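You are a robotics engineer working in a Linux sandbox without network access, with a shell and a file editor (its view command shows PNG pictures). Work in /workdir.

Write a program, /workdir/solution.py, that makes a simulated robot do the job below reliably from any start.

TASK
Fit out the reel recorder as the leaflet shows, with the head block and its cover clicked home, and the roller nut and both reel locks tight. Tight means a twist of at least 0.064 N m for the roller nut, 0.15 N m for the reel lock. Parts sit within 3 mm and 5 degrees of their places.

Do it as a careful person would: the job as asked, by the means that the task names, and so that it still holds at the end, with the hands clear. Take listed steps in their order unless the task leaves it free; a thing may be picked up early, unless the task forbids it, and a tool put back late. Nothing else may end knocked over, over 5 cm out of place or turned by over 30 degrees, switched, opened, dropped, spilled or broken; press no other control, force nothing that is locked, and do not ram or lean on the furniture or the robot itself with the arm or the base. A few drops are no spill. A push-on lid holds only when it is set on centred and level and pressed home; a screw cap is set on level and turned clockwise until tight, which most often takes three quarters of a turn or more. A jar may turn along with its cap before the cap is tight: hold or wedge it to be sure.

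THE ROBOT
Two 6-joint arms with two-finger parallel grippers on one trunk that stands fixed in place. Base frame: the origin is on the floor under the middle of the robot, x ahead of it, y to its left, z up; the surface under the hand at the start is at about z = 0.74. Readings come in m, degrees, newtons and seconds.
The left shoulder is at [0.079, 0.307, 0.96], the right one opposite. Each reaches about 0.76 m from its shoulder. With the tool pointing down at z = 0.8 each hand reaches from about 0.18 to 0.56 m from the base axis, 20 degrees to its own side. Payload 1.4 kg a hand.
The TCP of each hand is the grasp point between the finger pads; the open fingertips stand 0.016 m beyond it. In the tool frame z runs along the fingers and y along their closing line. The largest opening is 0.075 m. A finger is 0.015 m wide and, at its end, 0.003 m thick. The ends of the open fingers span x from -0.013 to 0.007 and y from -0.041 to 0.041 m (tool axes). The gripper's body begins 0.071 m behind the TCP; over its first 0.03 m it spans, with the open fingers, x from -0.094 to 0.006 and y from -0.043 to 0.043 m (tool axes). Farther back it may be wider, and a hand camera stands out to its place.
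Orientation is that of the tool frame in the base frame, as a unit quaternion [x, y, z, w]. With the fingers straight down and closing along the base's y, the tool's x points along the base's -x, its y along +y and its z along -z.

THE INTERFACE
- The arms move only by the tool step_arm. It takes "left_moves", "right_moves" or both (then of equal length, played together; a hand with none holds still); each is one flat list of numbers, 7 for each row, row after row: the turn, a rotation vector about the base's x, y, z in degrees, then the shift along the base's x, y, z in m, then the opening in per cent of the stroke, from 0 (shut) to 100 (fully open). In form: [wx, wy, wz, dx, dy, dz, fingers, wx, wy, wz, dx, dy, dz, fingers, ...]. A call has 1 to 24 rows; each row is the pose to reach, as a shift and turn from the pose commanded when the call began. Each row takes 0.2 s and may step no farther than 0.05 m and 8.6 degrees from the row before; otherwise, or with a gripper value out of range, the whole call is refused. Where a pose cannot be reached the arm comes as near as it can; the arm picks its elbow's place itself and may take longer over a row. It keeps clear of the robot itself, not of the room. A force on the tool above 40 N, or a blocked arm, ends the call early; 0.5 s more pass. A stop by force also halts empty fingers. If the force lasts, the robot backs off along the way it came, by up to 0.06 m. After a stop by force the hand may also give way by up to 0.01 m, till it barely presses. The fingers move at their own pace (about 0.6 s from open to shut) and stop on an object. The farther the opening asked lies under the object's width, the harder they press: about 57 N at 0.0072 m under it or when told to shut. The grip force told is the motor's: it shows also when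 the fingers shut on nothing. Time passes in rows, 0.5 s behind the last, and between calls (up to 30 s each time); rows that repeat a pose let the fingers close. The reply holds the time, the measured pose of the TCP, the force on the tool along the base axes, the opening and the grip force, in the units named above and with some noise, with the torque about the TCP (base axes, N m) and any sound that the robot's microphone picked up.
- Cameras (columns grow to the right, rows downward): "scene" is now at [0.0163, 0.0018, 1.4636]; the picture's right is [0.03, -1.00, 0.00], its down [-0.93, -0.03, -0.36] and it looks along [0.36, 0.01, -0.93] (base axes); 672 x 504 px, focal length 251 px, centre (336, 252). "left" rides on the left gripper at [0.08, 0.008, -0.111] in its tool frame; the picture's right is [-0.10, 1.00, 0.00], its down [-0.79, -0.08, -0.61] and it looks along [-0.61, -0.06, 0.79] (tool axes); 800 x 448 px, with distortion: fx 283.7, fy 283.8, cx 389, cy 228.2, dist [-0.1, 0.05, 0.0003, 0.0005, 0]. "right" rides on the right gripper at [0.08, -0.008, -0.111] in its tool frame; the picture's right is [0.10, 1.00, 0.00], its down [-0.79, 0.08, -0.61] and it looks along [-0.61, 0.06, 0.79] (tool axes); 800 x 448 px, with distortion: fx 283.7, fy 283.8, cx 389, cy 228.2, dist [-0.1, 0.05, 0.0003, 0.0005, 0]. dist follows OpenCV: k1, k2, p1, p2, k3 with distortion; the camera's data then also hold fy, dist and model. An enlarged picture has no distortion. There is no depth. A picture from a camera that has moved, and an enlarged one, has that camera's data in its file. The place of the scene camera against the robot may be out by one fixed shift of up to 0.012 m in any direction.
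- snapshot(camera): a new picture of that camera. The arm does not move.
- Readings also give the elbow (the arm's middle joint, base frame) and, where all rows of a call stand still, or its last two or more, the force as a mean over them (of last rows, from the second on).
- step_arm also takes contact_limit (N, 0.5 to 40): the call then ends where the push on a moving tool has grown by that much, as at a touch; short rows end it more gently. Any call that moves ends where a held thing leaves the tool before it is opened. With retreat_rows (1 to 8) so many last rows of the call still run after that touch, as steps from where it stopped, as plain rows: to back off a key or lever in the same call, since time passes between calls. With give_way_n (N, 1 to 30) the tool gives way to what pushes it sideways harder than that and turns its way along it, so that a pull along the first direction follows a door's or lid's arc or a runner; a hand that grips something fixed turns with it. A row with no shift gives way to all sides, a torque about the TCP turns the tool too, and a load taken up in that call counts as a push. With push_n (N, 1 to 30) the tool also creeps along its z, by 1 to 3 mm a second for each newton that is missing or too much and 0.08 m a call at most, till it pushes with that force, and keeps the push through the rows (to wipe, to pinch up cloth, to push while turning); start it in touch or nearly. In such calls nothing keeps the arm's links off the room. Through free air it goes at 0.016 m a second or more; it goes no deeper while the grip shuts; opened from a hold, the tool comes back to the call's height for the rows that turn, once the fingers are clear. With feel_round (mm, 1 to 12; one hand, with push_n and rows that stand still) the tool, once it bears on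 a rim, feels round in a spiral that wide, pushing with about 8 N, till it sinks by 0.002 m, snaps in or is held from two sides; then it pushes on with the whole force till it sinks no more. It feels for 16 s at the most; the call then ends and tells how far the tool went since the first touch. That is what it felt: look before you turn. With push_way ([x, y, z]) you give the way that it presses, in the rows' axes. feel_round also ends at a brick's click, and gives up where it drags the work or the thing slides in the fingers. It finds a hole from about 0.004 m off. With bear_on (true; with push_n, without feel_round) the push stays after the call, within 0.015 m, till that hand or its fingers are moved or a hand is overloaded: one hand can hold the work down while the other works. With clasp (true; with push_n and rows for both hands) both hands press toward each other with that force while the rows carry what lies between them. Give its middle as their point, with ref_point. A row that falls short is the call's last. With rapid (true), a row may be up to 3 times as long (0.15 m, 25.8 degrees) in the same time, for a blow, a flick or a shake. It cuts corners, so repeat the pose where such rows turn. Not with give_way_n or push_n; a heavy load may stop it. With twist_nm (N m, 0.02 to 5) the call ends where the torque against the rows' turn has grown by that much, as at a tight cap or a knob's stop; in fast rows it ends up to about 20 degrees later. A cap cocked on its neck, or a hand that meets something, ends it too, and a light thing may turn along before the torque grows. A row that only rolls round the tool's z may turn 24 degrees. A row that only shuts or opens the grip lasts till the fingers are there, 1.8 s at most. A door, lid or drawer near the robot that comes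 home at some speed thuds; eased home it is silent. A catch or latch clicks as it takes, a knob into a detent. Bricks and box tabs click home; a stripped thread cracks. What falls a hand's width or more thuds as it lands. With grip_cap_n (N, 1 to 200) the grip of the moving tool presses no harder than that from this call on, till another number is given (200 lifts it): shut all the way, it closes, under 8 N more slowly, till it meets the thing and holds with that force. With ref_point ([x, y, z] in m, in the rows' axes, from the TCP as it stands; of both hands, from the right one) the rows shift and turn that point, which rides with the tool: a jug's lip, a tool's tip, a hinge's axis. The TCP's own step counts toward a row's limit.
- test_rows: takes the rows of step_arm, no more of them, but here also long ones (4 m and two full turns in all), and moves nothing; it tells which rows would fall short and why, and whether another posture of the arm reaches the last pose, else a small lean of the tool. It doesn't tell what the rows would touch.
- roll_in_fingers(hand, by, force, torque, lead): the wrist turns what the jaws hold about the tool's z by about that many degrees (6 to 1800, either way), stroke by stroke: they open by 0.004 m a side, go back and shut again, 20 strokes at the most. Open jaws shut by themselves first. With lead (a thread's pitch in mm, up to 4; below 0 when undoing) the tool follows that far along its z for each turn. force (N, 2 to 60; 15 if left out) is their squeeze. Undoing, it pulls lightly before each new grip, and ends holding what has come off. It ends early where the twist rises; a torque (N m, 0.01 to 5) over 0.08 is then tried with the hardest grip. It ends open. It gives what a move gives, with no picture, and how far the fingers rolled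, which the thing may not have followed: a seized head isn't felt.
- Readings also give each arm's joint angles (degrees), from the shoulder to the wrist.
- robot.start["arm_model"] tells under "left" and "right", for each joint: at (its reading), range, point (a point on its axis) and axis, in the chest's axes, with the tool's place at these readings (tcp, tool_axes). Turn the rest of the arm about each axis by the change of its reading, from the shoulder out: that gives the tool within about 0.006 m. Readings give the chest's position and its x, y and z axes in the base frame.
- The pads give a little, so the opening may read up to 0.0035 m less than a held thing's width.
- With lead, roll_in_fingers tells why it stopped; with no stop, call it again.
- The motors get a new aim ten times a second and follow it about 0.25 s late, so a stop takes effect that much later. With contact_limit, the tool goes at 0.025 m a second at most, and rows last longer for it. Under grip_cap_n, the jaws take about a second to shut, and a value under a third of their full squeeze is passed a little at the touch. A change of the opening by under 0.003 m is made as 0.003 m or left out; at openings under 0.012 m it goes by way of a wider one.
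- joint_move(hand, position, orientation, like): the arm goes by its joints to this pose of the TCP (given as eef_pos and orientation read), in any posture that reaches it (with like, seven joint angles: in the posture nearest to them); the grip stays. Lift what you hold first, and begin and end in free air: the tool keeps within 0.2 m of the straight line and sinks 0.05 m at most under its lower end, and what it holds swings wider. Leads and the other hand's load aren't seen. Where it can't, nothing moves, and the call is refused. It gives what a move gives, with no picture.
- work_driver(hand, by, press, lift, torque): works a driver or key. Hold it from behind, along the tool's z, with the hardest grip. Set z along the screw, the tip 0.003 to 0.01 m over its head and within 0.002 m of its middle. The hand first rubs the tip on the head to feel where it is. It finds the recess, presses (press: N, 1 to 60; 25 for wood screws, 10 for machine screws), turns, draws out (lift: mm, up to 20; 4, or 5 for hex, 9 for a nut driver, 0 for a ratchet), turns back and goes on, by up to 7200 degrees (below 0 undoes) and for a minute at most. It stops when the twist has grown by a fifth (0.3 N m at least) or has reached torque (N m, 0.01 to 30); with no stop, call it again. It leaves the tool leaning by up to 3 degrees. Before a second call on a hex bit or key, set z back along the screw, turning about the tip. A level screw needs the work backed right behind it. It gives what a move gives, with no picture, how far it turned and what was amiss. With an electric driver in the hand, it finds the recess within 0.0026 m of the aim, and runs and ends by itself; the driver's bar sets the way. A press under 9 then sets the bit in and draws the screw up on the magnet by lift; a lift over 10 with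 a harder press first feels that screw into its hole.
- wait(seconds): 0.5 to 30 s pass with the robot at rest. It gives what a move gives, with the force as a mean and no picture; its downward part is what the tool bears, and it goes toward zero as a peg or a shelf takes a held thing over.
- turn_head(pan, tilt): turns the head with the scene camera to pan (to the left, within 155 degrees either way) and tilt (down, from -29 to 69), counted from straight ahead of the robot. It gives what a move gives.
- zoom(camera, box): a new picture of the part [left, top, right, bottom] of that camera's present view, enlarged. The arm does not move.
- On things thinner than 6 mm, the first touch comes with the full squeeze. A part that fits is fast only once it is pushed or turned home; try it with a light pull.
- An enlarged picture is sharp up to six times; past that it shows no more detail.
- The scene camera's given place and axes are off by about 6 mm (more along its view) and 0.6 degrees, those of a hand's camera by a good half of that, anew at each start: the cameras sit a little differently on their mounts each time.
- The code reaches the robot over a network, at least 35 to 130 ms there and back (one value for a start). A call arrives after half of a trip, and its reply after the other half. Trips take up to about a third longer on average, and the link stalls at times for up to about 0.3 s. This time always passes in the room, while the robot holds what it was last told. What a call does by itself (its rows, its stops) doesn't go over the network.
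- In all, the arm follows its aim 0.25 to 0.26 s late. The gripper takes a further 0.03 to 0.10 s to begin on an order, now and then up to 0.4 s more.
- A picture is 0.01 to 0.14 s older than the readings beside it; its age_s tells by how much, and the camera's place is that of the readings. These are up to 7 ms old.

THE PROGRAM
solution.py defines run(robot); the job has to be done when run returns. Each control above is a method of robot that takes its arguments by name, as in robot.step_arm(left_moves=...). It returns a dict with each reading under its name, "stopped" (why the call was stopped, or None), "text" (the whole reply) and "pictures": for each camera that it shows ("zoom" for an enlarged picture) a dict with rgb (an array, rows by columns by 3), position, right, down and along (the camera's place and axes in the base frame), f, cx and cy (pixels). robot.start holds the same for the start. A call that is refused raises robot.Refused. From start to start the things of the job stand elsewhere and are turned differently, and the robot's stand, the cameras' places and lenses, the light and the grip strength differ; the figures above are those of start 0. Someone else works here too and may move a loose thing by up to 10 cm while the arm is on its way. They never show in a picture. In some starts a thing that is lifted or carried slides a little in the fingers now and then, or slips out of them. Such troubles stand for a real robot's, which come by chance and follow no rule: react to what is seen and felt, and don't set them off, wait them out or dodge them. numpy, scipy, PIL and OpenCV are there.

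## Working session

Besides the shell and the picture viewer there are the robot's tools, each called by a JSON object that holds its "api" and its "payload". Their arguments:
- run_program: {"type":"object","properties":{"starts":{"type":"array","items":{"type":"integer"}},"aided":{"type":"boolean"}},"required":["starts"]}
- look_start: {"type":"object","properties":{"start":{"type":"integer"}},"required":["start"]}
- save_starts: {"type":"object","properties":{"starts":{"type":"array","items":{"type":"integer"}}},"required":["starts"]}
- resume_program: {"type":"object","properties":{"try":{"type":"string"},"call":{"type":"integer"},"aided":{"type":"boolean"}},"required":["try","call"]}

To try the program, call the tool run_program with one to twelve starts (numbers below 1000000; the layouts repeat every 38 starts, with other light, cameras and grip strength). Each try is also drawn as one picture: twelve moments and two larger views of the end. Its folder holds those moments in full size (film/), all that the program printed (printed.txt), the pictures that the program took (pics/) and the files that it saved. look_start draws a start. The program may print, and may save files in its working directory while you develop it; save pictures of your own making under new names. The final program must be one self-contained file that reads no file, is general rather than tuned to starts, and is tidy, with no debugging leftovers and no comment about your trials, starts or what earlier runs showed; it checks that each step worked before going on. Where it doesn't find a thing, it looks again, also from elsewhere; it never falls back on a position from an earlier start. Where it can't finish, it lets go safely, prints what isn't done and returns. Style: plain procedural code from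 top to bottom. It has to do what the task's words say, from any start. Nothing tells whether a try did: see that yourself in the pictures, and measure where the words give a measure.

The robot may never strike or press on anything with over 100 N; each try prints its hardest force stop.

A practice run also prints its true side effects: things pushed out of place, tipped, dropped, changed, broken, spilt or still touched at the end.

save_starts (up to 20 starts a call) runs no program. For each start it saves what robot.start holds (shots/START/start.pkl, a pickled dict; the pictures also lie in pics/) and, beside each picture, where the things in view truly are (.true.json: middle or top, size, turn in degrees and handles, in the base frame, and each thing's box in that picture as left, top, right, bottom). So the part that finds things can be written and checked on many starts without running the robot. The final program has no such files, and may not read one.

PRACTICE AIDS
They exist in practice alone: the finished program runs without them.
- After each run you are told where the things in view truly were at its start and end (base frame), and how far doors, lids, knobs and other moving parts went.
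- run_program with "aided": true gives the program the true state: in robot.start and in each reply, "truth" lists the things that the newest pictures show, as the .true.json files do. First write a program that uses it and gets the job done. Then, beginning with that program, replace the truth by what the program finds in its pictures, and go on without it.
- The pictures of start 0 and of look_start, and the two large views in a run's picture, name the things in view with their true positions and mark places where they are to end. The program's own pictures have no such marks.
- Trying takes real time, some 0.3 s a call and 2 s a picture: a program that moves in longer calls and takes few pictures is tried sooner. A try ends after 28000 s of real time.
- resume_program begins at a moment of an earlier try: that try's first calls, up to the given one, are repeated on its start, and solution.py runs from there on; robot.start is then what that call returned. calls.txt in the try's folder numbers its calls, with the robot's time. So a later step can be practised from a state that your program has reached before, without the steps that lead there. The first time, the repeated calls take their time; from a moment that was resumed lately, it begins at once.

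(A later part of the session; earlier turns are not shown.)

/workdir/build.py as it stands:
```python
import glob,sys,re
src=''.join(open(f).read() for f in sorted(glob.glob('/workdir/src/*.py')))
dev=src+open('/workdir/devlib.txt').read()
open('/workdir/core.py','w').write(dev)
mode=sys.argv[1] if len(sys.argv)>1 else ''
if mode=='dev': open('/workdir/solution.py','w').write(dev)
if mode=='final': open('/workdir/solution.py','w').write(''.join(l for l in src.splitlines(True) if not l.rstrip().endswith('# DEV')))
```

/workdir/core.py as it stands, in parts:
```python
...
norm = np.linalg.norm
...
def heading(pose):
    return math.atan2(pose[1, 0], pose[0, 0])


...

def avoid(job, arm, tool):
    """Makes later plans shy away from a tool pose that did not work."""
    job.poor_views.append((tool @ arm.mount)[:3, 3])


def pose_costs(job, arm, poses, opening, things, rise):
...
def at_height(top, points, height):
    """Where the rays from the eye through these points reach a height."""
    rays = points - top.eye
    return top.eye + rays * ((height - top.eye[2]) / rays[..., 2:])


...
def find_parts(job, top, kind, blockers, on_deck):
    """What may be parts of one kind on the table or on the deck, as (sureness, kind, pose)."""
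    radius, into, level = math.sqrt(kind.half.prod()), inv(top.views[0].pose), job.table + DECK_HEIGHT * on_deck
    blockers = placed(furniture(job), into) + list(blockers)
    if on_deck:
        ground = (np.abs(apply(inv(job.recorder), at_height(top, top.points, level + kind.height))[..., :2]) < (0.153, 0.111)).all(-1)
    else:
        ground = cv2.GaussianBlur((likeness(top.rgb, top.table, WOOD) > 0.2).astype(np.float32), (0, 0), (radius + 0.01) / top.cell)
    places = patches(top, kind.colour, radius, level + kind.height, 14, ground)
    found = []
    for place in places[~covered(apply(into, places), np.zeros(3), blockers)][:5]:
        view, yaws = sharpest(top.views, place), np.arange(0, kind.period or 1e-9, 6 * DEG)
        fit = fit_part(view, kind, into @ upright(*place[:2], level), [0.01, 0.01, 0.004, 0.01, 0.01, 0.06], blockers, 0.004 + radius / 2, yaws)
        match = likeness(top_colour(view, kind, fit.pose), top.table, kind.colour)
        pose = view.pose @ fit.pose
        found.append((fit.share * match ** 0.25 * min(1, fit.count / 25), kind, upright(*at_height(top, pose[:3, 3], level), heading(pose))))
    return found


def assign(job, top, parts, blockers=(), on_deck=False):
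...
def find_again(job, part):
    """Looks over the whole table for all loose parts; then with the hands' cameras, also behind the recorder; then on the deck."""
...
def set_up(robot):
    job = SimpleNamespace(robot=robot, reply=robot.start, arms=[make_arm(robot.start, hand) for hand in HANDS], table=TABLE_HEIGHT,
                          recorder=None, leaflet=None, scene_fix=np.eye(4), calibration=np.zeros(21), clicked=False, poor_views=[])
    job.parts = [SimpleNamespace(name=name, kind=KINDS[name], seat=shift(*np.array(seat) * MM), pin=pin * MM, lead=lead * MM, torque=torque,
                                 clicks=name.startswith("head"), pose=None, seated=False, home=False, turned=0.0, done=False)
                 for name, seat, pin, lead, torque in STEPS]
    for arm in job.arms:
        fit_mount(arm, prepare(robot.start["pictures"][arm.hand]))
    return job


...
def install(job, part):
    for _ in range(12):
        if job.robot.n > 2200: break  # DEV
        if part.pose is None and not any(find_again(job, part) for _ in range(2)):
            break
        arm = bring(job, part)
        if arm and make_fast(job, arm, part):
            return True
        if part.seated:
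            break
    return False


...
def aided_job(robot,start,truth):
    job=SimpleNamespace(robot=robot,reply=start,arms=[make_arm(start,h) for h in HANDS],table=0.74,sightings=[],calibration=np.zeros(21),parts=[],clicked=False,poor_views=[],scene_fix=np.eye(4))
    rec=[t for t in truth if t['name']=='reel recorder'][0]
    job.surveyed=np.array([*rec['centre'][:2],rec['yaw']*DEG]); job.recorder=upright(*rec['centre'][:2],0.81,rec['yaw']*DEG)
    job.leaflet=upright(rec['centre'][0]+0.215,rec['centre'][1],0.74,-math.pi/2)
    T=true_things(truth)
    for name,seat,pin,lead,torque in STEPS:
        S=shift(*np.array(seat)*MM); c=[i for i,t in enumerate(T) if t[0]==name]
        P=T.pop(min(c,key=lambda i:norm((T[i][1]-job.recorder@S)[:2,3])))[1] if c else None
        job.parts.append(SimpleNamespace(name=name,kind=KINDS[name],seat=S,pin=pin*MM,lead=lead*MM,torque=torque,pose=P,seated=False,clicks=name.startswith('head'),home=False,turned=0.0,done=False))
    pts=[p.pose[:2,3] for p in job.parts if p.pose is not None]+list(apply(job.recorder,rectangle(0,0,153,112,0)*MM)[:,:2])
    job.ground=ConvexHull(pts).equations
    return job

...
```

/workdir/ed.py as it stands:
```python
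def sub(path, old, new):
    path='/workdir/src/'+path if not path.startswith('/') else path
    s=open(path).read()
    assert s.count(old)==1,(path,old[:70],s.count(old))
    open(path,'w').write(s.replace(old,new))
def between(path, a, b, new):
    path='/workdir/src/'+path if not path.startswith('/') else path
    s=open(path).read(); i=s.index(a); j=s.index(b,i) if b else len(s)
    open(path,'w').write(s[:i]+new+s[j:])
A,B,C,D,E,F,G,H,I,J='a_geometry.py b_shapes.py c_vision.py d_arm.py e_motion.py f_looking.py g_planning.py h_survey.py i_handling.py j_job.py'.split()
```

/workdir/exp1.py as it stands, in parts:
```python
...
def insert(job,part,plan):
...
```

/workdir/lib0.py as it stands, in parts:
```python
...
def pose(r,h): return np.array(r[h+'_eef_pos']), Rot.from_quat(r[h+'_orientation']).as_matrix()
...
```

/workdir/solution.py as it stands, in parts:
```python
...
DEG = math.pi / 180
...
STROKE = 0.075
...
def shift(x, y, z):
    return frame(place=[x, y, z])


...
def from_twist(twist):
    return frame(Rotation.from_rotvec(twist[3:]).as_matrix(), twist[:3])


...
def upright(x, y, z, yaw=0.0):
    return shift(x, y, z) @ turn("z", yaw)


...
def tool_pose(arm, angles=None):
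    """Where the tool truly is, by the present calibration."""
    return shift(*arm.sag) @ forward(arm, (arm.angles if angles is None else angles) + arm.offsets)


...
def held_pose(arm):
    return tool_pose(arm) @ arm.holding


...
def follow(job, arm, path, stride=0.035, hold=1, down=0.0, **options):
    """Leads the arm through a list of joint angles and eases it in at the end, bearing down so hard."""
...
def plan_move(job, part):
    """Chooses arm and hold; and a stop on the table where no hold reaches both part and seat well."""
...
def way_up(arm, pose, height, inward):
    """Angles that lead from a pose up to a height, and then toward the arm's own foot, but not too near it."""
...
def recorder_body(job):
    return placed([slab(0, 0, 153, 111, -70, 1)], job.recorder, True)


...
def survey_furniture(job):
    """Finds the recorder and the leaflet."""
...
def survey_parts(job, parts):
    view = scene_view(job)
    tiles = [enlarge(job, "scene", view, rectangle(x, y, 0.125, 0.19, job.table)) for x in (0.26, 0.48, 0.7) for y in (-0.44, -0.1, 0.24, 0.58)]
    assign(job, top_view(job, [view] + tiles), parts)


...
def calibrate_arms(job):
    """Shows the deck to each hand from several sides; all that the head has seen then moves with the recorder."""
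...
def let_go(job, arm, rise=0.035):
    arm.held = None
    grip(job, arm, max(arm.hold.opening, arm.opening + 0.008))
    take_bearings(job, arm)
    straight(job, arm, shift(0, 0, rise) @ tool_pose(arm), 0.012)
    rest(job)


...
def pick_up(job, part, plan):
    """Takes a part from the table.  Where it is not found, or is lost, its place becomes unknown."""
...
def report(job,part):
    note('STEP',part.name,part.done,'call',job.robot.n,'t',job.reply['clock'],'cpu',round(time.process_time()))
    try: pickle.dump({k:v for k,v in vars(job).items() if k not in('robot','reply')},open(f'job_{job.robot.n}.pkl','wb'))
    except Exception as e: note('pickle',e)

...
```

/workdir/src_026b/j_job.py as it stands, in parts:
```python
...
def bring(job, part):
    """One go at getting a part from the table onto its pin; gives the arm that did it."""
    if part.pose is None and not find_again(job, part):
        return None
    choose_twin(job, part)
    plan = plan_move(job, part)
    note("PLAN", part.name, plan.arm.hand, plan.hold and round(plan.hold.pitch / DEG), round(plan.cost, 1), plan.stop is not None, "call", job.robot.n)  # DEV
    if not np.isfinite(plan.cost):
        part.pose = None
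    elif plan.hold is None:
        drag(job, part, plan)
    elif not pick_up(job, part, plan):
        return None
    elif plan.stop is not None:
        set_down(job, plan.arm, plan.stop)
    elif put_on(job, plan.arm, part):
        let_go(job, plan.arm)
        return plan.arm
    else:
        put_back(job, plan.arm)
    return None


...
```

View /workdir/runs/027_start93/film.png

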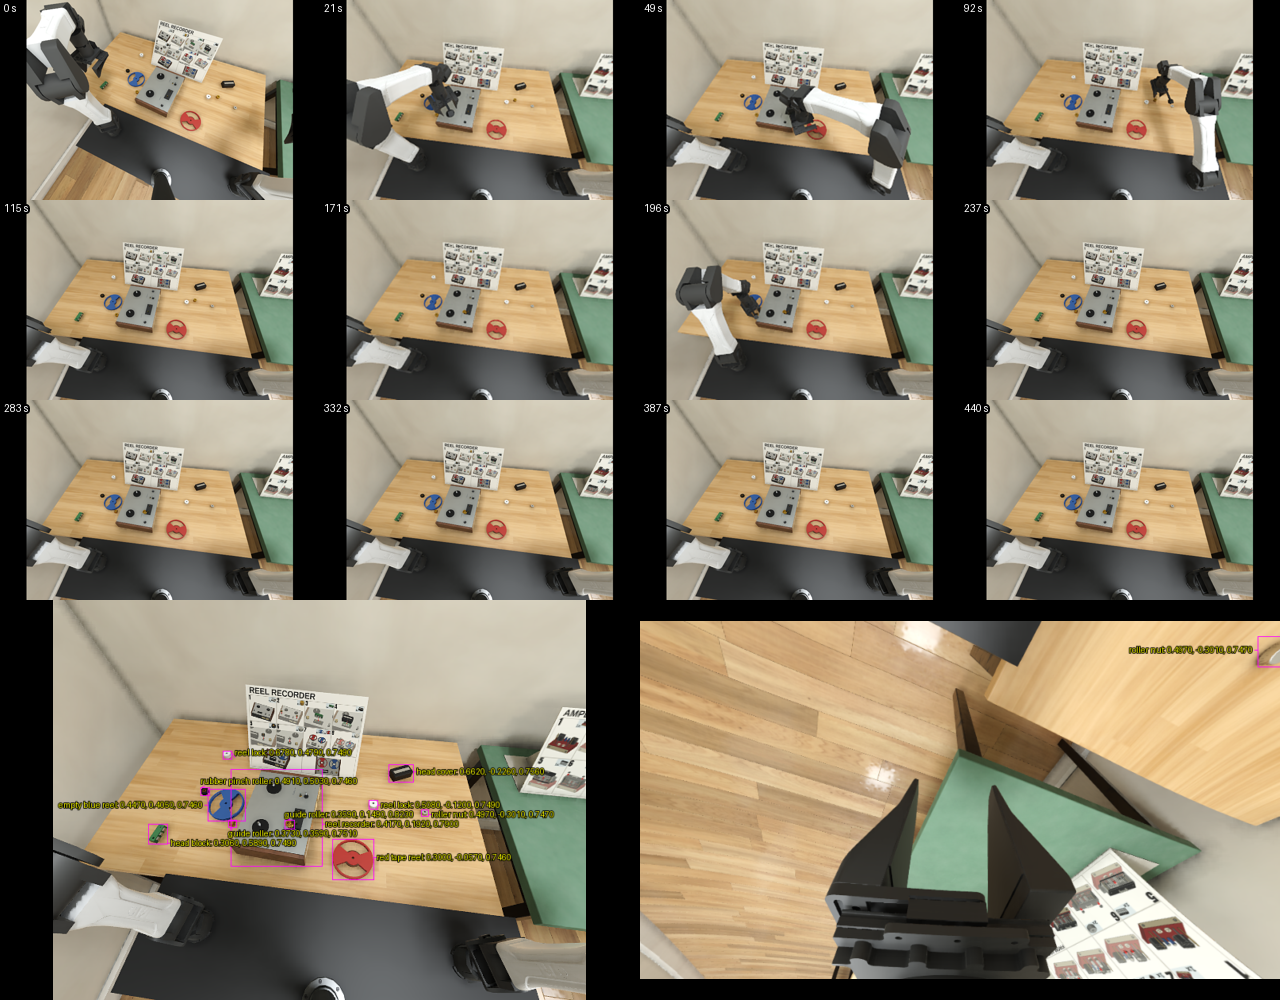

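```bash
cd /workdir && grep -v "settle\|^  pic\|  deck\|^found\|^recorder" runs/027_start93/log.txt | cut -c1-250 | sed -n '18,100p'
```

```text
[18 t40 r send14] p [ 414.1  -271.41  964.3 ] lag [ 0.66  0.74 -0.89  0.75  0.58 -0.28] F [-8.0, 0.4, -3.8] op 75.0  
[19 t43 r send13] p [310.41  37.01 919.6 ] lag [-0.04  1.1  -0.76  0.45  0.53 -0.56] F [-4.8, -7.1, -1.6] op 75.0  
travel right 0 0 0.005 [ 60.13  25.69  73.32  78.61  -0.71 -51.68]
[22 t48 r send13] p [277.33 -11.47 920.36] lag [ 0.45 -1.47  0.93 -0.63 -0.48 -0.84] F [4.7, 7.0, 2.1] op 75.0  
travel right 0 0 0.005 [52.86 34.38 58.72 78.12  6.43 50.94]
[25 t54 r send20] p [312.15  35.7  919.24] lag [-0.28  1.24 -1.27 -0.23  0.74  0.88] F [-6.6, -7.4, -1.9] op 75.0  
travel right 0 0 0.005 [54.18 14.17 89.66 48.77 -0.89  2.7 ]
[28 t58 r send12] p [293.84  12.19 919.72] lag [ 0.22 -1.2   0.55 -0.54 -0.65 -0.88] F [4.9, 5.5, 0.9] op 75.0  
CALIB right [-1.3  -0.35  1.56  1.13  1.04 -3.29] [0.19 0.39 5.55] 0.92 [423.51 178.7  810.     0.     0.    -5.62]
travel right 0 0 0.005 [-73.76  -1.38  89.91  89.12  -1.04   3.23]
[31 t63 r send13] p [ 367.68 -352.57  949.12] lag [-0.94 -1.28  0.43  1.69 -0.6   0.31] F [6.2, -2.1, 2.4] op 75.0  
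[32 t66 r send13] p [ 118.6  -512.51  988.74] lag [-0.48 -1.04  0.35  0.95 -0.41  0.22] F [1.9, -4.6, 1.7] op 75.0  
PLAN guide roller right 12 2.9 False call 45
travel right 0 0 0.005 [13.27 51.59 54.96 59.12 -1.67  0.33]
[46 t92 r send23] p [ 523.08 -198.57  808.44] lag [ 0.04  0.62  0.12 -1.37 -0.24 -0.64] F [-11.8, -2.2, 1.2] op 40.0  
  lying guide roller [np.float64(0.86)] 230 match 0.9 [ 4.24 -0.02  3.02 -0.66 -0.08 -0.  ] z 0.743
[50 t96 r send5] p [ 523.1  -197.44  780.42] lag [ 0.23  0.85  1.35 -1.05  0.45  0.57] F [2.1, -1.0, 2.3] op 40.0  
  lying guide roller [np.float64(0.88)] 502 match 0.94 [-0.18  0.17 -0.77 -0.47 -0.03  0.  ] z 0.7422
[54 t99 r send6] p [ 522.6  -199.22  760.76] lag [-0.1   0.96  1.09 -0.93 -0.46 -0.48] F [2.0, 0.6, 3.4] op 40.0  
[55 t101 r send6] p [ 522.49 -198.74  760.46] lag [-0.13  0.1  -0.27  0.31 -0.21 -0.04] F [3.2, 1.0, 0.4] op 22.1 {'grip_cap_n': 30} 
[55 t101 r gripped0] p [ 522.49 -198.74  760.46] lag [-0.13  0.1  -0.27  0.31 -0.21 -0.04] F [3.2, 1.0, 0.4] op 22.1  
[56 t104 r send5] p [ 523.18 -198.18  785.41] lag [-0.03 -1.89 -0.36  0.25  0.05  0.03] F [3.0, 0.0, 1.0] op 0.0  stopped in row 5 (right hand): the held thing left the tool; the commanded pose is now the measured one
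[58 t106 r send3] p [ 523.08 -198.38  785.31] lag [ 0.01  0.   -0.   -0.01 -0.04 -0.03] F [3.3, 0.8, 0.8] op 40.0  
[59 t107 r bearings0] p [ 522.98 -198.58  785.21] lag [ 0.02 -0.   -0.02 -0.01 -0.    0.01] F [0.7, 0.0, 0.1] op 40.0  
[60 t109 r send6] p [ 521.82 -199.05  818.66] lag [ 0.03 -1.83 -0.8   0.33  0.01  0.01] F [-0.6, -0.7, -4.1] op 40.0  
travel right 0 0 0.005 [-73.76  -1.38  89.91  89.12  -1.04   3.23]
[62 t115 r send23] p [ 116.52 -512.9   991.18] lag [-0.44 -0.88  0.77  0.5   0.19  0.48] F [2.4, -4.9, 2.3] op 40.0  
PLAN guide roller right 12 3.4 False call 75
travel right 0 0 0.005 [12.76 52.29 53.4  65.27  8.93 59.17]
[76 t142 r send23] p [ 520.48 -195.84  810.46] lag [-0.06  1.54 -1.1  -0.87  0.66  0.4 ] F [-10.9, -3.2, -1.1] op 40.0  
  lying guide roller [np.float64(0.88)] 233 match 0.99 [ 2.42  2.18  3.11 -1.22  0.16  0.  ] z 0.7431
[80 t145 r send5] p [ 522.17 -195.06  781.99] lag [-0.02  1.63  0.23 -0.44  0.72  0.65] F [1.9, 0.2, 2.4] op 40.0  
  lying guide roller [np.float64(0.93)] 503 match 0.84 [ 0.18  0.53 -0.89 -1.5   0.26 -0.  ] z 0.7422
[84 t148 r send6] p [ 523.17 -195.35  761.98] lag [ 0.3   1.46  0.44 -0.35  0.57  0.65] F [0.8, -0.4, 2.4] op 40.0  
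[85 t150 r send6] p [ 523.37 -195.64  762.85] lag [ 0.07  0.13 -0.04 -0.02  0.09 -0.03] F [2.3, 0.7, 0.6] op 21.6 {'grip_cap_n': 30} 
[85 t150 r gripped0] p [ 523.37 -195.64  762.85] lag [ 0.07  0.13 -0.04 -0.02  0.09 -0.03] F [2.3, 0.7, 0.6] op 21.6  
[86 t152 r send5] p [ 522.23 -196.92  783.79] lag [ 0.12 -1.99 -1.16  0.91 -0.    0.05] F [-1.6, -0.6, -3.5] op 21.6  
  held 0.93 393 [-0.06  0.37 -0.4  -1.39  0.26  0.  ]
travel right 0.17 0 0.007 [ 53.29  70.61  10.    99.84   4.83 115.88]
[90 t158 r send20] p [361.65 132.44 841.82] lag [-0.06  2.17 -3.5   3.16  0.05  0.42] F [1.2, 1.3, 1.0] op 21.4  
[91 t159 r send3] p [359.8  130.73 837.87] lag [-0.05 -0.19 -0.51 -0.02 -0.03  0.07] F [6.5, 8.5, 1.8] op 40.3  
TESTDROP guide roller
[92 t160 r send3] p [359.21 129.77 836.41] lag [ 0.02  0.36 -1.06  0.5   0.03  0.  ] F [-5.3, -6.6, -1.9] op 48.3  
[93 t163 r send7] p [379.41 156.13 884.73] lag [-0.   -2.9   4.01  1.04  0.02 -0.6 ] F [0.7, 1.0, -2.6] op 48.3  
travel right 0 0 0.005 [-73.76  -1.38  89.91  89.12  -1.04   3.23]
[95 t168 r send16] p [ 472.74 -315.96  965.08] lag [ 0.07 -1.95  2.31 -1.07 -0.71 -1.4 ] F [9.4, -1.5, 2.7] op 48.3  
[96 t171 r send16] p [ 116.04 -515.38  991.26] lag [-0.02 -0.91  0.9  -0.29 -0.61  0.04] F [2.8, -4.4, 3.5] op 48.3  
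PLAN guide roller left 0 2.3 False call 109
[110 t186 l bearings0] p [121.56 513.46 989.45] lag [0. 0. 0. 0. 0. 0.] F [-0.5, -0.2, 0.5] op 75.0  
travel left 0 0 0.0 [ 14.13  26.66 100.11  56.41   1.51 -32.86]
[111 t189 l send15] p [361.07 336.77 807.83] lag [-0.31  0.41  1.3  -1.15  0.51 -0.65] F [-1.4, 0.2, 2.4] op 40.0  
  lying guide roller [np.float64(0.81)] 237 match 0.41 [-1.46  1.26  3.67 -0.6  -0.2  -0.  ] z 0.7437
[115 t193 l send5] p [360.68 334.67 781.09] lag [-0.24  0.99  0.86 -0.92 -0.56 -0.56] F [-0.2, 1.3, 2.7] op 40.0  
  lying guide roller [np.float64(0.93)] 489 match 0.3 [ 0.   -0.84 -0.63 -0.97 -0.15  0.  ] z 0.743
[119 t196 l send6] p [359.86 335.53 761.49] lag [ 0.2   1.2   0.41 -0.6   0.54  0.52] F [0.5, -0.2, 3.1] op 40.0  
[120 t198 l send6] p [359.97 335.41 761.5 ] lag [ 0.07  0.01 -0.01  0.02  0.08  0.02] F [1.3, -0.1, 0.2] op 21.1 {'grip_cap_n': 30} 
[120 t198 l gripped0] p [359.97 335.41 761.5 ] lag [ 0.07  0.01 -0.01  0.02  0.08  0.02] F [1.3, -0.1, 0.2] op 21.1  
[121 t200 l send5] p [359.78 335.43 787.04] lag [-0.04 -1.38 -0.76  0.31 -0.05  0.03] F [-1.0, 0.2, -4.2] op 21.1  
  held 0.93 357 [ 0.03 -0.92 -0.81 -1.01 -0.43  0.  ]
travel left 0.17 0 0.01 [-24.88  13.4  100.27  69.52   2.6  -66.25]
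[125 t204 l send15] p [363.29 331.5  901.69] lag [-38.37  -3.73  12.1   -7.29   1.61 -33.1 ] F [0.3, 0.2, -0.1] op 0.0  stopped in row 5 (left hand): the held thing left the tool; the commanded pose is now the measured one
[126 t204 l bearings0] p [363.21 331.79 901.71] lag [-0.01  0.02 -0.01  0.    0.09 -0.  ] F [0.7, -0.1, 0.4] op 0.0  
[128 t207 l send3] p [363.22 332.01 901.71] lag [-0.03 -0.    0.    0.   -0.02 -0.01] F [1.9, 0.8, 0.1] op 40.0  
[129 t208 l send6] p [361.02 332.08 936.28] lag [-0.11 -1.   -1.32  0.53 -0.04  0.01] F [-0.4, -0.6, -4.2] op 40.0  
travel left 0 0 0.005 [77.45 -0.65 89.76 94.06  1.51  0.46]
[131 t213 l send14] p [115.48 513.16 990.23] lag [ 0.45 -0.92  0.59  0.67  0.22  0.7 ] F [1.8, 5.3, 2.9] op 40.0  
PLAN guide roller left 0 1.6 False call 144
travel left 0 0 0.004 [ 15.07  30.49  94.02  58.67   1.51 -31.92]
[145 t231 l send15] p [381.01 345.8  807.35] lag [-0.21  0.77  0.76 -0.48  0.41 -0.29] F [-0.4, 1.2, 2.4] op 40.0  
  lying guide roller [np.float64(0.43)] 226 match 0.94 [-4.91 -6.14 -3.42 -0.04 -0.31 -0.  ] z 0.7366
travel left 0 0 0.003 [77.45 -0.65 89.76 94.06  1.51  0.46]
[149 t236 l send15] p [112.95 511.68 989.57] lag [-0.02 -0.51 -1.46  0.77  0.18  0.21] F [1.8, 0.0, -3.1] op 40.0  
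PLAN guide roller left 12 4.4 False call 162
travel left 0 0 0.0 [ 10.94  21.73 106.19  43.39   3.25   8.77]
[163 t254 l send16] p [376.88 348.3  810.52] lag [-0.46  1.07  0.79 -1.16  0.41  0.52] F [0.8, 1.2, 2.2] op 40.0  
  lying guide roller [np.float64(0.43)] 221 match 0.77 [-0.44 -5.88 -0.75  0.2   0.21 -0.  ] z 0.7392
travel left 0 0 0.0 [77.45 -0.65 89.76 94.06  1.51  0.46]
[167 t260 l send15] p [117.04 512.09 990.38] lag [ 0.46 -0.8  -0.99  0.62 -0.41 -0.49] F [0.5, -0.1, -3.9] op 40.0  
PLAN guide roller left -12 7.0 False call 180
travel left 0 0 0.002 [ 15.16  41.96  78.09  74.6    5.06 -16.47]
[181 t278 l send15] p [382.4  350.03 808.44] lag [-0.61  1.03 -0.71 -0.45  0.52 -0.64] F [-5.6, -0.4, 1.3] op 40.0  
  lying guide roller [np.float64(0.39)] 245 match 0.88 [-1.1  -3.61  0.87 -0.05 -0.21 -0.  ] z 0.7409
travel left 0 0 0.004 [77.45 -0.65 89.76 94.06  1.51  0.46]
```

```bash
cd /workdir && cat > tmp/drops2.txt <<'E'

def do_steps(job):
    survey_furniture(job); calibrate_arms(job)
    survey_parts(job, job.parts)
    corners = [part.pose[:2, 3] for part in job.parts if part.pose is not None]
    job.ground = ConvexHull(np.vstack(corners + [recorder_body(job)[0].points[:, :2]])).equations
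    rng = np.random.default_rng(int(job.recorder[0, 3] * 1e5))
    for part in job.parts:
        if 'reel' == part.name[-4:] or part.pose is None: continue
        plan = plan_move(job, part)
        if plan.hold is None or not np.isfinite(plan.cost) or not pick_up(job, part, plan): continue
        arm = plan.arm
        P = shift(0, 0, 0.12) @ held_pose(arm) @ from_twist(np.r_[0, 0, 0, rng.normal(0, 3 * DEG, 2), 0])
        follow(job, arm, way_up(arm, tool_pose(arm), 0.9, 0.0))
        arm.fingers = 100 * (arm.opening + 0.004) / STROKE
        follow(job, arm, way_up(arm, tool_pose(arm), 0.92, 0.03))
        let_go(job, arm)
        part.pose = arm.source is not None and upright(*arm.source, job.table)
    survey_parts(job, job.parts)
    report(job, part)
E
python3 build.py dev && cat tmp/drops2.txt >> solution.py && python3 -c "import solution"
```

```text
(no output)
```

{"api": "run_program", "payload": {"starts": [88,90,91,92,93,95]}}

```text
start 88: the program ran to its end; ended at 326 s after 223 calls; force stops 0; side effects: none; picture: runs/028_start88/film.png
truly, at the start (base frame, m): reel recorder middle [0.393, 0.034, 0.79], turned -97.0 degrees; guide roller middle [0.449, 0.588, 0.748], turned -129.0 degrees; guide roller middle [0.604, -0.119, 0.748], turned -167.0 degrees; rubber pinch roller middle [0.455, 0.497, 0.746], turned -64.0 degrees; red tape reel middle [0.526, -0.262, 0.746], turned 166.0 degrees; empty blue reel middle [0.414, 0.31, 0.746], turned -72.0 degrees; head block middle [0.297, 0.33, 0.749], turned -85.0 degrees; head cover middle [0.394, -0.484, 0.756], turned 48.0 degrees; roller nut middle [0.57, 0.029, 0.747], turned -116.0 degrees; reel lock middle [0.568, 0.524, 0.749], turned 159.0 degrees; reel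 lock middle [0.268, -0.219, 0.749], turned -95.0 degrees
truly, at the end (base frame, m): reel recorder middle [0.393, 0.034, 0.79], turned -97.0 degrees; guide roller middle [0.443, 0.583, 0.748], turned -127.0 degrees; guide roller middle [0.586, -0.125, 0.748], turned -167.0 degrees; rubber pinch roller middle [0.47, 0.562, 0.746], turned 44.0 degrees; red tape reel middle [0.526, -0.262, 0.746], turned 166.0 degrees; empty blue reel middle [0.414, 0.31, 0.746], turned -72.0 degrees; head block middle [0.31, 0.332, 0.749], turned -85.0 degrees; head cover middle [0.493, -0.525, 0.76], turned -172.0 degrees; roller nut middle [0.562, 0.025, 0.747], turned -116.0 degrees; reel lock middle [0.565, 0.522, 0.749], turned 159.0 degrees; reel lock middle [0.302, -0.203, 0.749], turned -95.0 degrees
Not done: guide roller, guide roller, head block, head cover, pinch roller, roller nut, red reel, blue reel, reel lock, reel lock

start 90: the program ran to its end; ended at 301 s after 223 calls; force stops 0; side effects: none; picture: runs/028_start90/film.png
truly, at the start (base frame, m): reel recorder middle [0.411, 0.011, 0.79], turned -85.0 degrees; guide roller middle [0.482, 0.22, 0.748], turned 46.0 degrees; guide roller middle [0.25, -0.217, 0.748], turned -70.0 degrees; rubber pinch roller middle [0.344, 0.215, 0.746], turned -64.0 degrees; red tape reel middle [0.456, -0.256, 0.746], turned -84.0 degrees; empty blue reel middle [0.492, 0.41, 0.746], turned 50.0 degrees; head block middle [0.291, 0.4, 0.749], turned -78.0 degrees; head cover middle [0.388, -0.385, 0.756], turned 129.0 degrees; roller nut middle [0.659, -0.333, 0.747], turned -69.0 degrees; reel lock middle [0.296, 0.498, 0.749], turned -117.0 degrees; reel lock middle [0.473, -0.419, 0.749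], turned 40.0 degrees
truly, at the end (base frame, m): reel recorder middle [0.411, 0.011, 0.79], turned -85.0 degrees; guide roller middle [0.483, 0.22, 0.748], turned 49.0 degrees; guide roller middle [0.31, -0.187, 0.748], turned -69.0 degrees; rubber pinch roller middle [0.339, 0.216, 0.746], turned -63.0 degrees; red tape reel middle [0.456, -0.256, 0.746], turned -84.0 degrees; empty blue reel middle [0.492, 0.41, 0.746], turned 50.0 degrees; head block middle [0.31, 0.411, 0.749], turned -78.0 degrees; head cover middle [0.382, -0.383, 0.756], turned 129.0 degrees; roller nut middle [0.653, -0.332, 0.747], turned -69.0 degrees; reel lock middle [0.286, 0.501, 0.749], turned -116.0 degrees; reel lock middle [0.468, -0.419, 0.749], turned 41.0 degrees
Not done: guide roller, guide roller, head block, head cover, pinch roller, roller nut, red reel, blue reel, reel lock, reel lock

start 91: the program ran to its end; ended at 273 s after 194 calls; force stops 0; side effects: none; picture: runs/028_start91/film.png
truly, at the start (base frame, m): reel recorder middle [0.391, 0.116, 0.79], turned 16.0 degrees; guide roller middle [0.531, 0.528, 0.748], turned -98.0 degrees; guide roller middle [0.32, -0.222, 0.748], turned 56.0 degrees; rubber pinch roller middle [0.424, 0.322, 0.746], turned -10.0 degrees; red tape reel middle [0.503, -0.217, 0.746], turned 101.0 degrees; empty blue reel middle [0.558, 0.388, 0.746], turned 103.0 degrees; head block middle [0.534, 0.587, 0.749], turned -177.0 degrees; head cover middle [0.669, -0.338, 0.756], turned -148.0 degrees; roller nut middle [0.533, -0.32, 0.747], turned 100.0 degrees; reel lock middle [0.272, 0.407, 0.749], turned 69.0 degrees; reel lock middle [0.288, -0.121, 0.749], turned 147.0 degrees
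truly, at the end (base frame, m): reel recorder middle [0.391, 0.116, 0.79], turned 16.0 degrees; guide roller middle [0.552, 0.532, 0.748], turned -88.0 degrees; guide roller middle [0.32, -0.222, 0.748], turned 56.0 degrees; rubber pinch roller middle [0.421, 0.323, 0.746], turned 3.0 degrees; red tape reel middle [0.503, -0.217, 0.746], turned 101.0 degrees; empty blue reel middle [0.558, 0.388, 0.746], turned 103.0 degrees; head block middle [0.443, 0.571, 0.749], turned 168.0 degrees; head cover middle [0.669, -0.338, 0.756], turned -148.0 degrees; roller nut middle [0.532, -0.32, 0.747], turned 100.0 degrees; reel lock middle [0.309, 0.431, 0.749], turned 69.0 degrees; reel lock middle [0.286, -0.117, 0.749], turned 147.0 degrees
Not done: guide roller, guide roller, head block, head cover, pinch roller, roller nut, red reel, blue reel, reel lock, reel lock

start 92: the program ran to its end; ended at 305 s after 227 calls; force stops 0; side effects: none; picture: runs/028_start92/film.png
truly, at the start (base frame, m): reel recorder middle [0.35, 0.022, 0.79], turned -85.0 degrees; guide roller middle [0.343, 0.392, 0.748], turned -1.0 degrees; guide roller middle [0.557, -0.162, 0.748], turned 158.0 degrees; rubber pinch roller middle [0.548, 0.489, 0.746], turned 83.0 degrees; red tape reel middle [0.423, -0.238, 0.746], turned -76.0 degrees; empty blue reel middle [0.393, 0.282, 0.746], turned -173.0 degrees; head block middle [0.538, 0.365, 0.749], turned 42.0 degrees; head cover middle [0.354, -0.468, 0.756], turned -109.0 degrees; roller nut middle [0.454, -0.376, 0.747], turned -172.0 degrees; reel lock middle [0.267, 0.238, 0.749], turned 93.0 degrees; reel lock middle [0.21, -0.18, 0.749], turned -32.0 degrees
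truly, at the end (base frame, m): reel recorder middle [0.35, 0.022, 0.79], turned -85.0 degrees; guide roller middle [0.322, 0.544, 0.748], turned -17.0 degrees; guide roller middle [0.551, -0.163, 0.748], turned 157.0 degrees; rubber pinch roller middle [0.546, 0.495, 0.746], turned -149.0 degrees; red tape reel middle [0.423, -0.238, 0.746], turned -76.0 degrees; empty blue reel middle [0.393, 0.282, 0.746], turned -173.0 degrees; head block middle [0.475, 0.421, 0.749], turned 36.0 degrees; head cover middle [0.245, -0.387, 0.756], turned -3.0 degrees; roller nut middle [0.45, -0.376, 0.747], turned -171.0 degrees; reel lock middle [0.311, 0.225, 0.749], turned 93.0 degrees; reel lock middle [0.31, -0.268, 0.749], turned 5.0 degrees
Not done: guide roller, guide roller, head block, head cover, pinch roller, roller nut, red reel, blue reel, reel lock, reel lock

start 93: the program ran to its end; ended at 268 s after 179 calls; force stops 0; side effects: none; picture: runs/028_start93/film.png
truly, at the start (base frame, m): reel recorder middle [0.417, 0.192, 0.79], turned -3.0 degrees; guide roller middle [0.35, 0.347, 0.748], turned -98.0 degrees; guide roller middle [0.535, -0.182, 0.748], turned 29.0 degrees; rubber pinch roller middle [0.491, 0.503, 0.746], turned 97.0 degrees; red tape reel middle [0.3, -0.057, 0.746], turned 175.0 degrees; empty blue reel middle [0.447, 0.405, 0.746], turned -88.0 degrees; head block middle [0.306, 0.589, 0.749], turned -7.0 degrees; head cover middle [0.662, -0.226, 0.756], turned 115.0 degrees; roller nut middle [0.497, -0.301, 0.747], turned -178.0 degrees; reel lock middle [0.678, 0.479, 0.749], turned 149.0 degrees; reel lock middle [0.508, -0.12, 0.749], turned -128.0 degrees
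truly, at the end (base frame, m): 
Not done: guide roller, guide roller, head block, head cover, pinch roller, roller nut, red reel, blue reel, reel lock, reel lock

start 95: the program ran to its end; ended at 306 s after 213 calls; force stops 0; side effects: none; picture: runs/028_start95/film.png
truly, at the start (base frame, m): reel recorder middle [0.406, 0.183, 0.79], turned -91.0 degrees; guide roller middle [0.604, 0.613, 0.748], turned 54.0 degrees; guide roller middle [0.352, -0.189, 0.748], turned 109.0 degrees; rubber pinch roller middle [0.483, 0.405, 0.746], turned 111.0 degrees; red tape reel middle [0.334, -0.076, 0.746], turned -8.0 degrees; empty blue reel middle [0.339, 0.443, 0.746], turned -106.0 degrees; head block middle [0.569, 0.274, 0.749], turned -150.0 degrees; head cover middle [0.555, -0.084, 0.756], turned 18.0 degrees; roller nut middle [0.535, -0.157, 0.747], turned 133.0 degrees; reel lock middle [0.495, 0.641, 0.749], turned -172.0 degrees; reel lock middle [0.431, -0.265, 0.749], turned -170.0 degrees
truly, at the end (base frame, m): 
Not done: guide roller, guide roller, head block, head cover, pinch roller, roller nut, red reel, blue reel, reel lock, reel lock
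```

```bash
cd /workdir && for s in 88 90 91 92 93 95; do echo == $s; tail -32 runs/028_start$s/log.txt | grep "^found" | tail -10 | cut -c7-60 | tr '\n' ';'; echo; done; ls runs/028_start93 | head -20; tail -3 runs/028_start93/calls.txt | cut -c1-200
```

```text
== 88
reel lock 0.99 [585.32 515.13 740.    -0.  ];pinch roller 0.98 [489.65 556.81 740.     0.  ];reel lock 0.97 [ 304.51 -207.99  740.      0.  ];roller nut 0.96 [571.86  15.73 740.     0.  ];blue reel 0.95 [428.3  305.63 740.   109.88];head block 0.95 [325.21 329.38 740.   -86.54];red reel 0.94 [ 529.74 -273.58  740.    166.86];guide roller 0.91 [ 593.02 -136.2   740.     -0.  ];guide roller 0.86 [463.19 578.62 740.    -0.  ];head cover 0.6 [ 495.73 -541.48  740.      6.23];
== 90
reel lock 1.0 [272.18 505.27 740.    -0.  ];pinch roller 0.98 [326.4  218.73 740.     0.  ];roller nut 0.98 [ 648.07 -334.6   740.      0.  ];reel lock 0.97 [ 459.64 -421.38  740.      0.  ];head block 0.96 [297.4  414.31 740.   -78.17];blue reel 0.96 [480.89 415.11 740.    47.92];red reel 0.95 [ 446.46 -256.56  740.     93.34];head cover 0.94 [ 372.39 -385.43  740.    129.12];guide roller 0.93 [472.44 223.63 740.     0.  ];guide roller 0.73 [ 298.19 -187.99  740.     -0.  ];
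== 91
reel lock 0.99 [277.45 446.7  740.    -0.  ];head cover 0.99 [ 683.82 -305.28  740.     35.67];head block 0.98 [404.18 593.91 740.   171.31];roller nut 0.97 [ 545.64 -295.5   740.      0.  ];pinch roller 0.97 [396.77 343.83 740.    -0.  ];reel lock 0.96 [ 286.97 -105.73  740.      0.  ];blue reel 0.95 [530.03 417.2  740.   108.58];red reel 0.95 [ 509.66 -193.82  740.    101.88];guide roller 0.89 [515.93 561.34 740.    -0.  ];guide roller 0.73 [ 326.71 -209.26  740.     -0.  ];
== 92
pinch roller 1.0 [555.95 496.8  740.    -0.  ];reel lock 0.99 [313.66 224.3  740.    -0.  ];blue reel 0.97 [398.14 281.73 740.     9.01];guide roller 0.97 [330.   550.39 740.     0.  ];guide roller 0.97 [ 550.08 -169.41  740.      0.  ];head cover 0.96 [ 239.33 -390.91  740.    176.35];roller nut 0.95 [ 445.62 -381.41  740.      0.  ];red reel 0.95 [ 420.39 -242.73  740.    100.31];reel lock 0.92 [ 305.02 -271.33  740.      0.  ];head block 0.91 [485.   419.5  740.    34.92];
== 93
pinch roller 1.0 [516.97 475.82 740.    -0.  ];head cover 1.0 [ 651.39 -250.42  740.    113.17];reel lock 0.99 [695.86 456.6  740.    -0.  ];blue reel 0.96 [461.67 392.32 740.    92.7 ];roller nut 0.93 [ 480.34 -320.67  740.      0.  ];reel lock 0.93 [ 654.76 -103.79  740.      0.  ];red reel 0.92 [296.42 -67.89 740.    -4.67];guide roller 0.9 [ 473.97 -177.3   740.     -0.  ];guide roller 0.88 [363.47 338.4  740.    -0.  ];head block 0.8 [347.82 542.35 740.    -2.26];
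== 95
pinch roller 1.0 [480.24 494.69 740.    -0.  ];reel lock 0.99 [502.26 650.32 740.    -0.  ];roller nut 0.98 [ 530.91 -161.73  740.      0.  ];reel lock 0.98 [ 424.46 -268.25  740.     -0.  ];blue reel 0.97 [341.48 445.85 740.    71.51];head cover 0.94 [551.56 -89.1  740.     8.95];red reel 0.93 [333.21 -78.28 740.    -5.06];guide roller 0.88 [611.41 618.91 740.    -0.  ];guide roller 0.74 [ 346.69 -191.93  740.     -0.  ];
calls.txt
film
film.png
job_179.pkl
log.txt
pics
printed.txt
solution.py
177 267.4 s zoom
178 267.5 s zoom
179 267.7 s zoom
```

View /workdir/runs/028_start93/film.png

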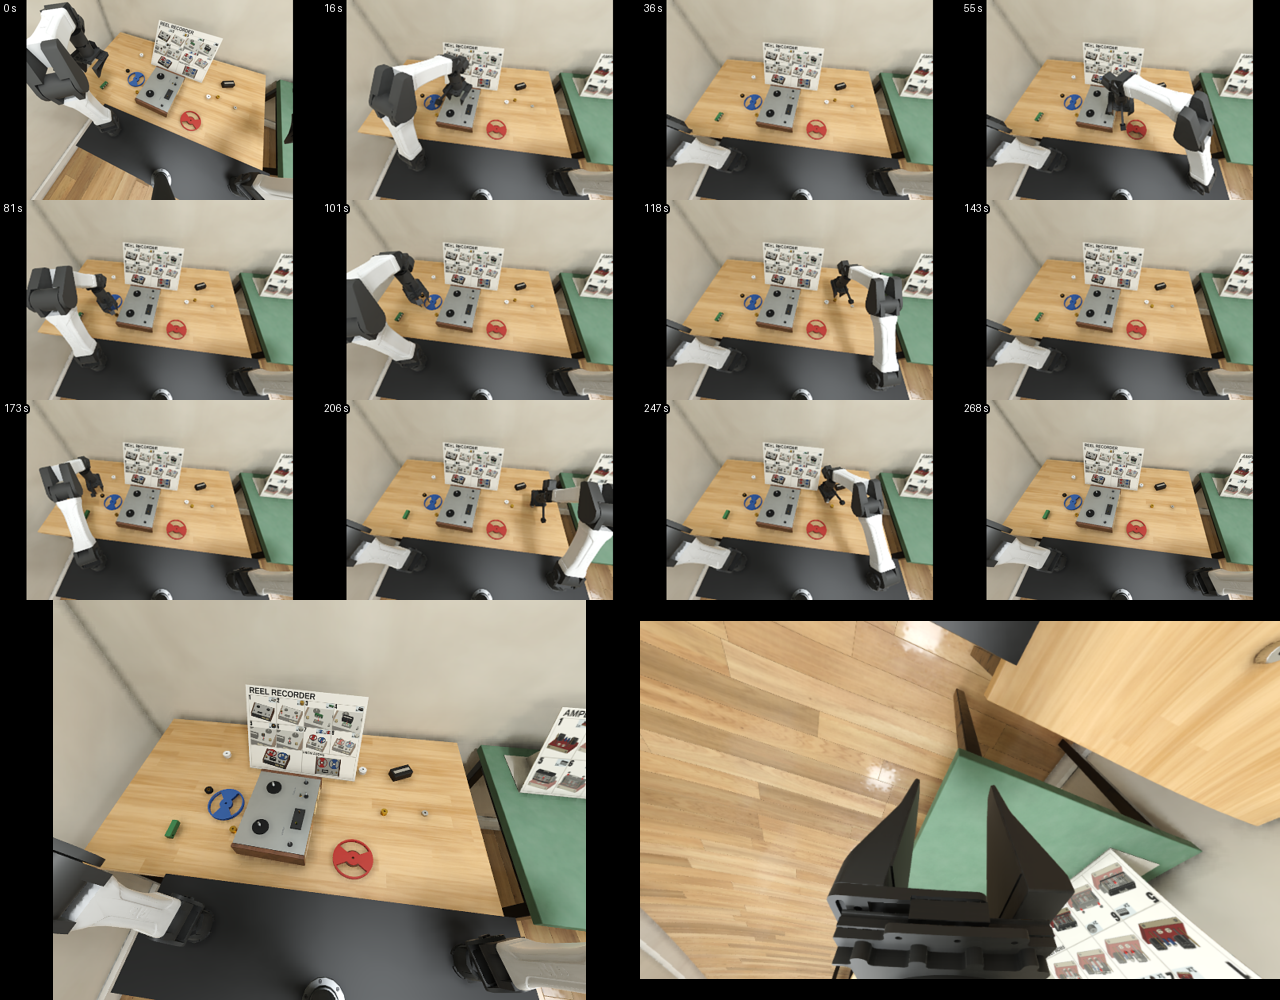

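```bash
cd /workdir && for s in 88 90 91; do echo == $s; awk '/TESTDROP roller nut/{f=1} f' runs/027_start$s/log.txt | grep "found roller nut\|lying\|PLAN" | cut -c1-130 | head -24; done
```

```text
== 88
found roller nut 0.52 [655.69 -22.15 740.    -0.  ]
PLAN roller nut right None 50.2 True call 636
  lying roller nut [np.float64(0.22)] 160 match 0.29 [-12.51   5.42  -1.18   0.03   0.12  -0.  ] z 0.7388
found roller nut 0.76 [658.15 378.7  740.     0.  ]
PLAN roller nut left None 41.9 True call 657
  lying roller nut [np.float64(0.34)] 91 match 0.75 [ 7.78 10.86 -0.56 -0.04 -0.02  0.  ] z 0.7394
found roller nut 0.59 [655.91 -22.06 740.    -0.  ]
PLAN roller nut right None 53.0 True call 676
  lying roller nut [np.float64(0.25)] 61 match 0.33 [ 2.78 14.9  -0.39  0.06  0.08  0.  ] z 0.7396
found roller nut 0.52 [655.66 -22.08 740.    -0.  ]
PLAN roller nut right None 54.1 True call 697
  lying roller nut [np.float64(0.26)] 168 match 0.23 [-17.86  11.21   1.47   0.05  -0.31  -0.  ] z 0.7415
found roller nut 0.76 [658.05 378.69 740.     0.  ]
PLAN roller nut left None 44.0 True call 718
  lying roller nut [np.float64(0.34)] 101 match 0.79 [ 6.11 11.39  0.91  0.03  0.04  0.  ] z 0.7409
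found roller nut 0.56 [655.84 -22.09 740.    -0.  ]
PLAN roller nut right None 55.9 True call 737
  lying roller nut [np.float64(0.39)] 67 match 0.3 [ 3.9   3.68 -0.07 -0.04  0.02 -0.  ] z 0.7399
found roller nut 0.53 [655.61 -22.1  740.     0.  ]
PLAN roller nut right None 55.9 True call 758
  lying roller nut [np.float64(0.35)] 115 match 0.05 [ 5.76 -2.54 -0.04 -0.08 -0.04  0.  ] z 0.74
found roller nut 0.53 [655.95 -22.15 740.    -0.  ]
PLAN roller nut right None 56.2 True call 779
  lying roller nut [np.float64(0.24)] 78 match 0.08 [0.77 1.39 0.55 0.04 0.02 0.  ] z 0.7405
== 90
found roller nut 0.53 [285.41 526.75 740.    -0.  ]
PLAN roller nut left 6 4.3 False call 703
  lying roller nut [np.float64(0.16)] 172 match 0.63 [ 2.83 25.25 -0.64  0.06 -0.02  0.  ] z 0.7394
found roller nut 0.52 [574.85  68.76 740.     0.  ]
PLAN roller nut left None 41.0 True call 739
  lying roller nut [np.float64(0.4)] 47 match 0.67 [14.25 -6.59  0.1  -0.01 -0.01  0.  ] z 0.7401
found roller nut 0.71 [572.59 185.03 740.    -0.  ]
PLAN roller nut left 30 47.0 False call 761
  lying roller nut [np.float64(0.27)] 64 match 0.92 [-0.83 -1.24  0.73  0.06  0.02 -0.  ] z 0.7407
found roller nut 0.69 [572.68 184.88 740.    -0.  ]
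PLAN roller nut left 24 51.7 False call 822
  lying roller nut [np.float64(0.28)] 108 match 0.97 [ 5.96  1.71 -0.36 -0.   -0.29 -0.  ] z 0.7396
== 91
found roller nut 0.72 [ 670.38 -174.88  740.     -0.  ]
PLAN roller nut right None 41.9 True call 711
  lying roller nut [np.float64(0.18)] 89 match 0.47 [ 1.44 -0.39 -0.58 -0.04 -0.02  0.  ] z 0.7394
found roller nut 0.69 [ 670.66 -174.93  740.     -0.  ]
PLAN roller nut right None 44.2 True call 732
  lying roller nut [np.float64(0.19)] 110 match 0.78 [ 0.04 -1.81  0.34 -0.05 -0.02  0.  ] z 0.7403
found roller nut 0.52 [623.29  94.1  740.     0.  ]
PLAN roller nut left None 42.5 True call 772
  lying roller nut [np.float64(0.43)] 72 match 0.0 [-21.33  11.02  -0.44  -0.03   0.     0.  ] z 0.7396
found roller nut 0.69 [ 670.65 -174.89  740.     -0.  ]
PLAN roller nut right None 46.0 True call 794
  lying roller nut [np.float64(0.23)] 115 match 0.7 [-1.36 -0.98  0.4   0.14  0.06  0.  ] z 0.7404
found roller nut 0.56 [619.25  83.96 740.    -0.  ]
PLAN roller nut right None 42.3 True call 831
  lying roller nut [np.float64(0.28)] 65 match 0.67 [15.01 18.51  0.22  0.02  0.01 -0.  ] z 0.7402
found roller nut 0.66 [ 670.63 -174.93  740.     -0.  ]
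PLAN roller nut right None 46.6 True call 851
  lying roller nut [np.float64(0.16)] 172 match 0.06 [-10.49 -14.79   0.53  -0.02  -0.01  -0.  ] z 0.7405
found roller nut 0.52 [623.41  94.6  740.     0.  ]
PLAN roller nut left None 45.9 True call 891
  lying roller nut [np.float64(0.51)] 86 match 0.0 [-9.   15.76  0.1   0.08  0.03 -0.  ] z 0.7401
found roller nut 0.51 [642.04 -36.32 740.    -0.  ]
PLAN roller nut right 42 24.2 True call 935
  lying roller nut [np.float64(0.39)] 23 match 0.01 [ -5.16 -17.38   0.42   0.02  -0.01  -0.  ] z 0.7404
```

```bash
cd /workdir && grep -h "^PLAN" runs/02[3456]_start*/log.txt | awk '{c=$(NF-3); print c, $0}' | sort -rn | head -14 | cut -c1-100; echo; grep -h "^found" runs/02[56]_start*/log.txt | sed 's/\[.*//' | awk '{print $NF, $2, $3}' | sort -n | head -12 | tr '\n' ';'; echo; grep -h "^found" runs/02[78]_start*/log.txt | grep -v nut| sed 's/\[.*//' | awk '{print $NF, $2, $3}' | sort -n | head -22 | tr '\n' ';'
```

```text
22.2 PLAN head cover right None 22.2 True call 250
21.2 PLAN head cover right None 21.2 True call 256
21.1 PLAN head cover right None 21.1 True call 857
20.8 PLAN pinch roller left None 20.8 True call 341
19.3 PLAN pinch roller left None 19.3 True call 378
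19.0 PLAN head cover right None 19.0 True call 515
18.9 PLAN pinch roller left None 18.9 True call 1007
18.7 PLAN pinch roller left None 18.7 True call 968
17.8 PLAN pinch roller left None 17.8 True call 413
16.2 PLAN reel lock right None 16.2 True call 596
16.2 PLAN guide roller right -12 16.2 False call 452
15.7 PLAN reel lock right None 15.7 True call 650
15.6 PLAN guide roller right -24 15.6 False call 336
15.1 PLAN head cover right None 15.1 True call 286

0.52 guide roller;0.56 guide roller;0.57 guide roller;0.62 guide roller;0.62 guide roller;0.63 guide roller;0.63 guide roller;0.63 guide roller;0.64 guide roller;0.64 guide roller;0.64 guide roller;0.65 guide roller;
0.6 head cover;0.71 guide roller;0.73 guide roller;0.73 guide roller;0.73 guide roller;0.74 guide roller;0.74 guide roller;0.74 guide roller;0.75 guide roller;0.75 guide roller;0.76 guide roller;0.76 guide roller;0.76 guide roller;0.77 guide roller;0.77 guide roller;0.78 guide roller;0.78 guide roller;0.79 guide roller;0.8 guide roller;0.8 guide roller;0.8 head block;0.84 guide roller;
```

```bash
cd /workdir && cat > tmp/e29.py <<'E'
import sys; sys.path.insert(0,'/workdir')
from ed import *
sub(H,'''        pose = view.pose @ fit.pose
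        found.append((fit.share * match ** 0.25 * min(1, fit.count / 25), kind, upright(*at_height(top, pose[:3, 3], level), heading(pose))))
''','''        pose = view.pose @ fit.pose
        foot = at_height(top, pose[:3, 3], level)
        in_vain = sum(norm(lead - foot[:2]) < 0.02 for lead in job.false_leads)
        found.append((fit.share * match ** 0.25 * min(1, fit.count / 25) * 0.8 ** in_vain, kind, upright(*foot, heading(pose))))
''')
sub(I,'''    avoid(job, arm, tool)
    part.pose = None
    return False
''','''    avoid(job, arm, tool)
    job.false_leads.append(part.pose[:2, 3])
    part.pose = None
    return False
''')
sub(J,"clicked=False, poor_views=[])","clicked=False, poor_views=[], false_leads=[])")
sub(J,'''        if part.pose is None and not any(find_again(job, part) for _ in range(2)):
            break
''','''        if part.pose is None and not find_again(job, part):
            job.false_leads.clear()
            if not find_again(job, part):
                break
''')
sub('/workdir/devlib.txt',"poor_views=[],","poor_views=[],false_leads=[],")
E
python3 tmp/e29.py && python3 build.py dev && python3 -c "import solution"
```

```text
(no output)
```

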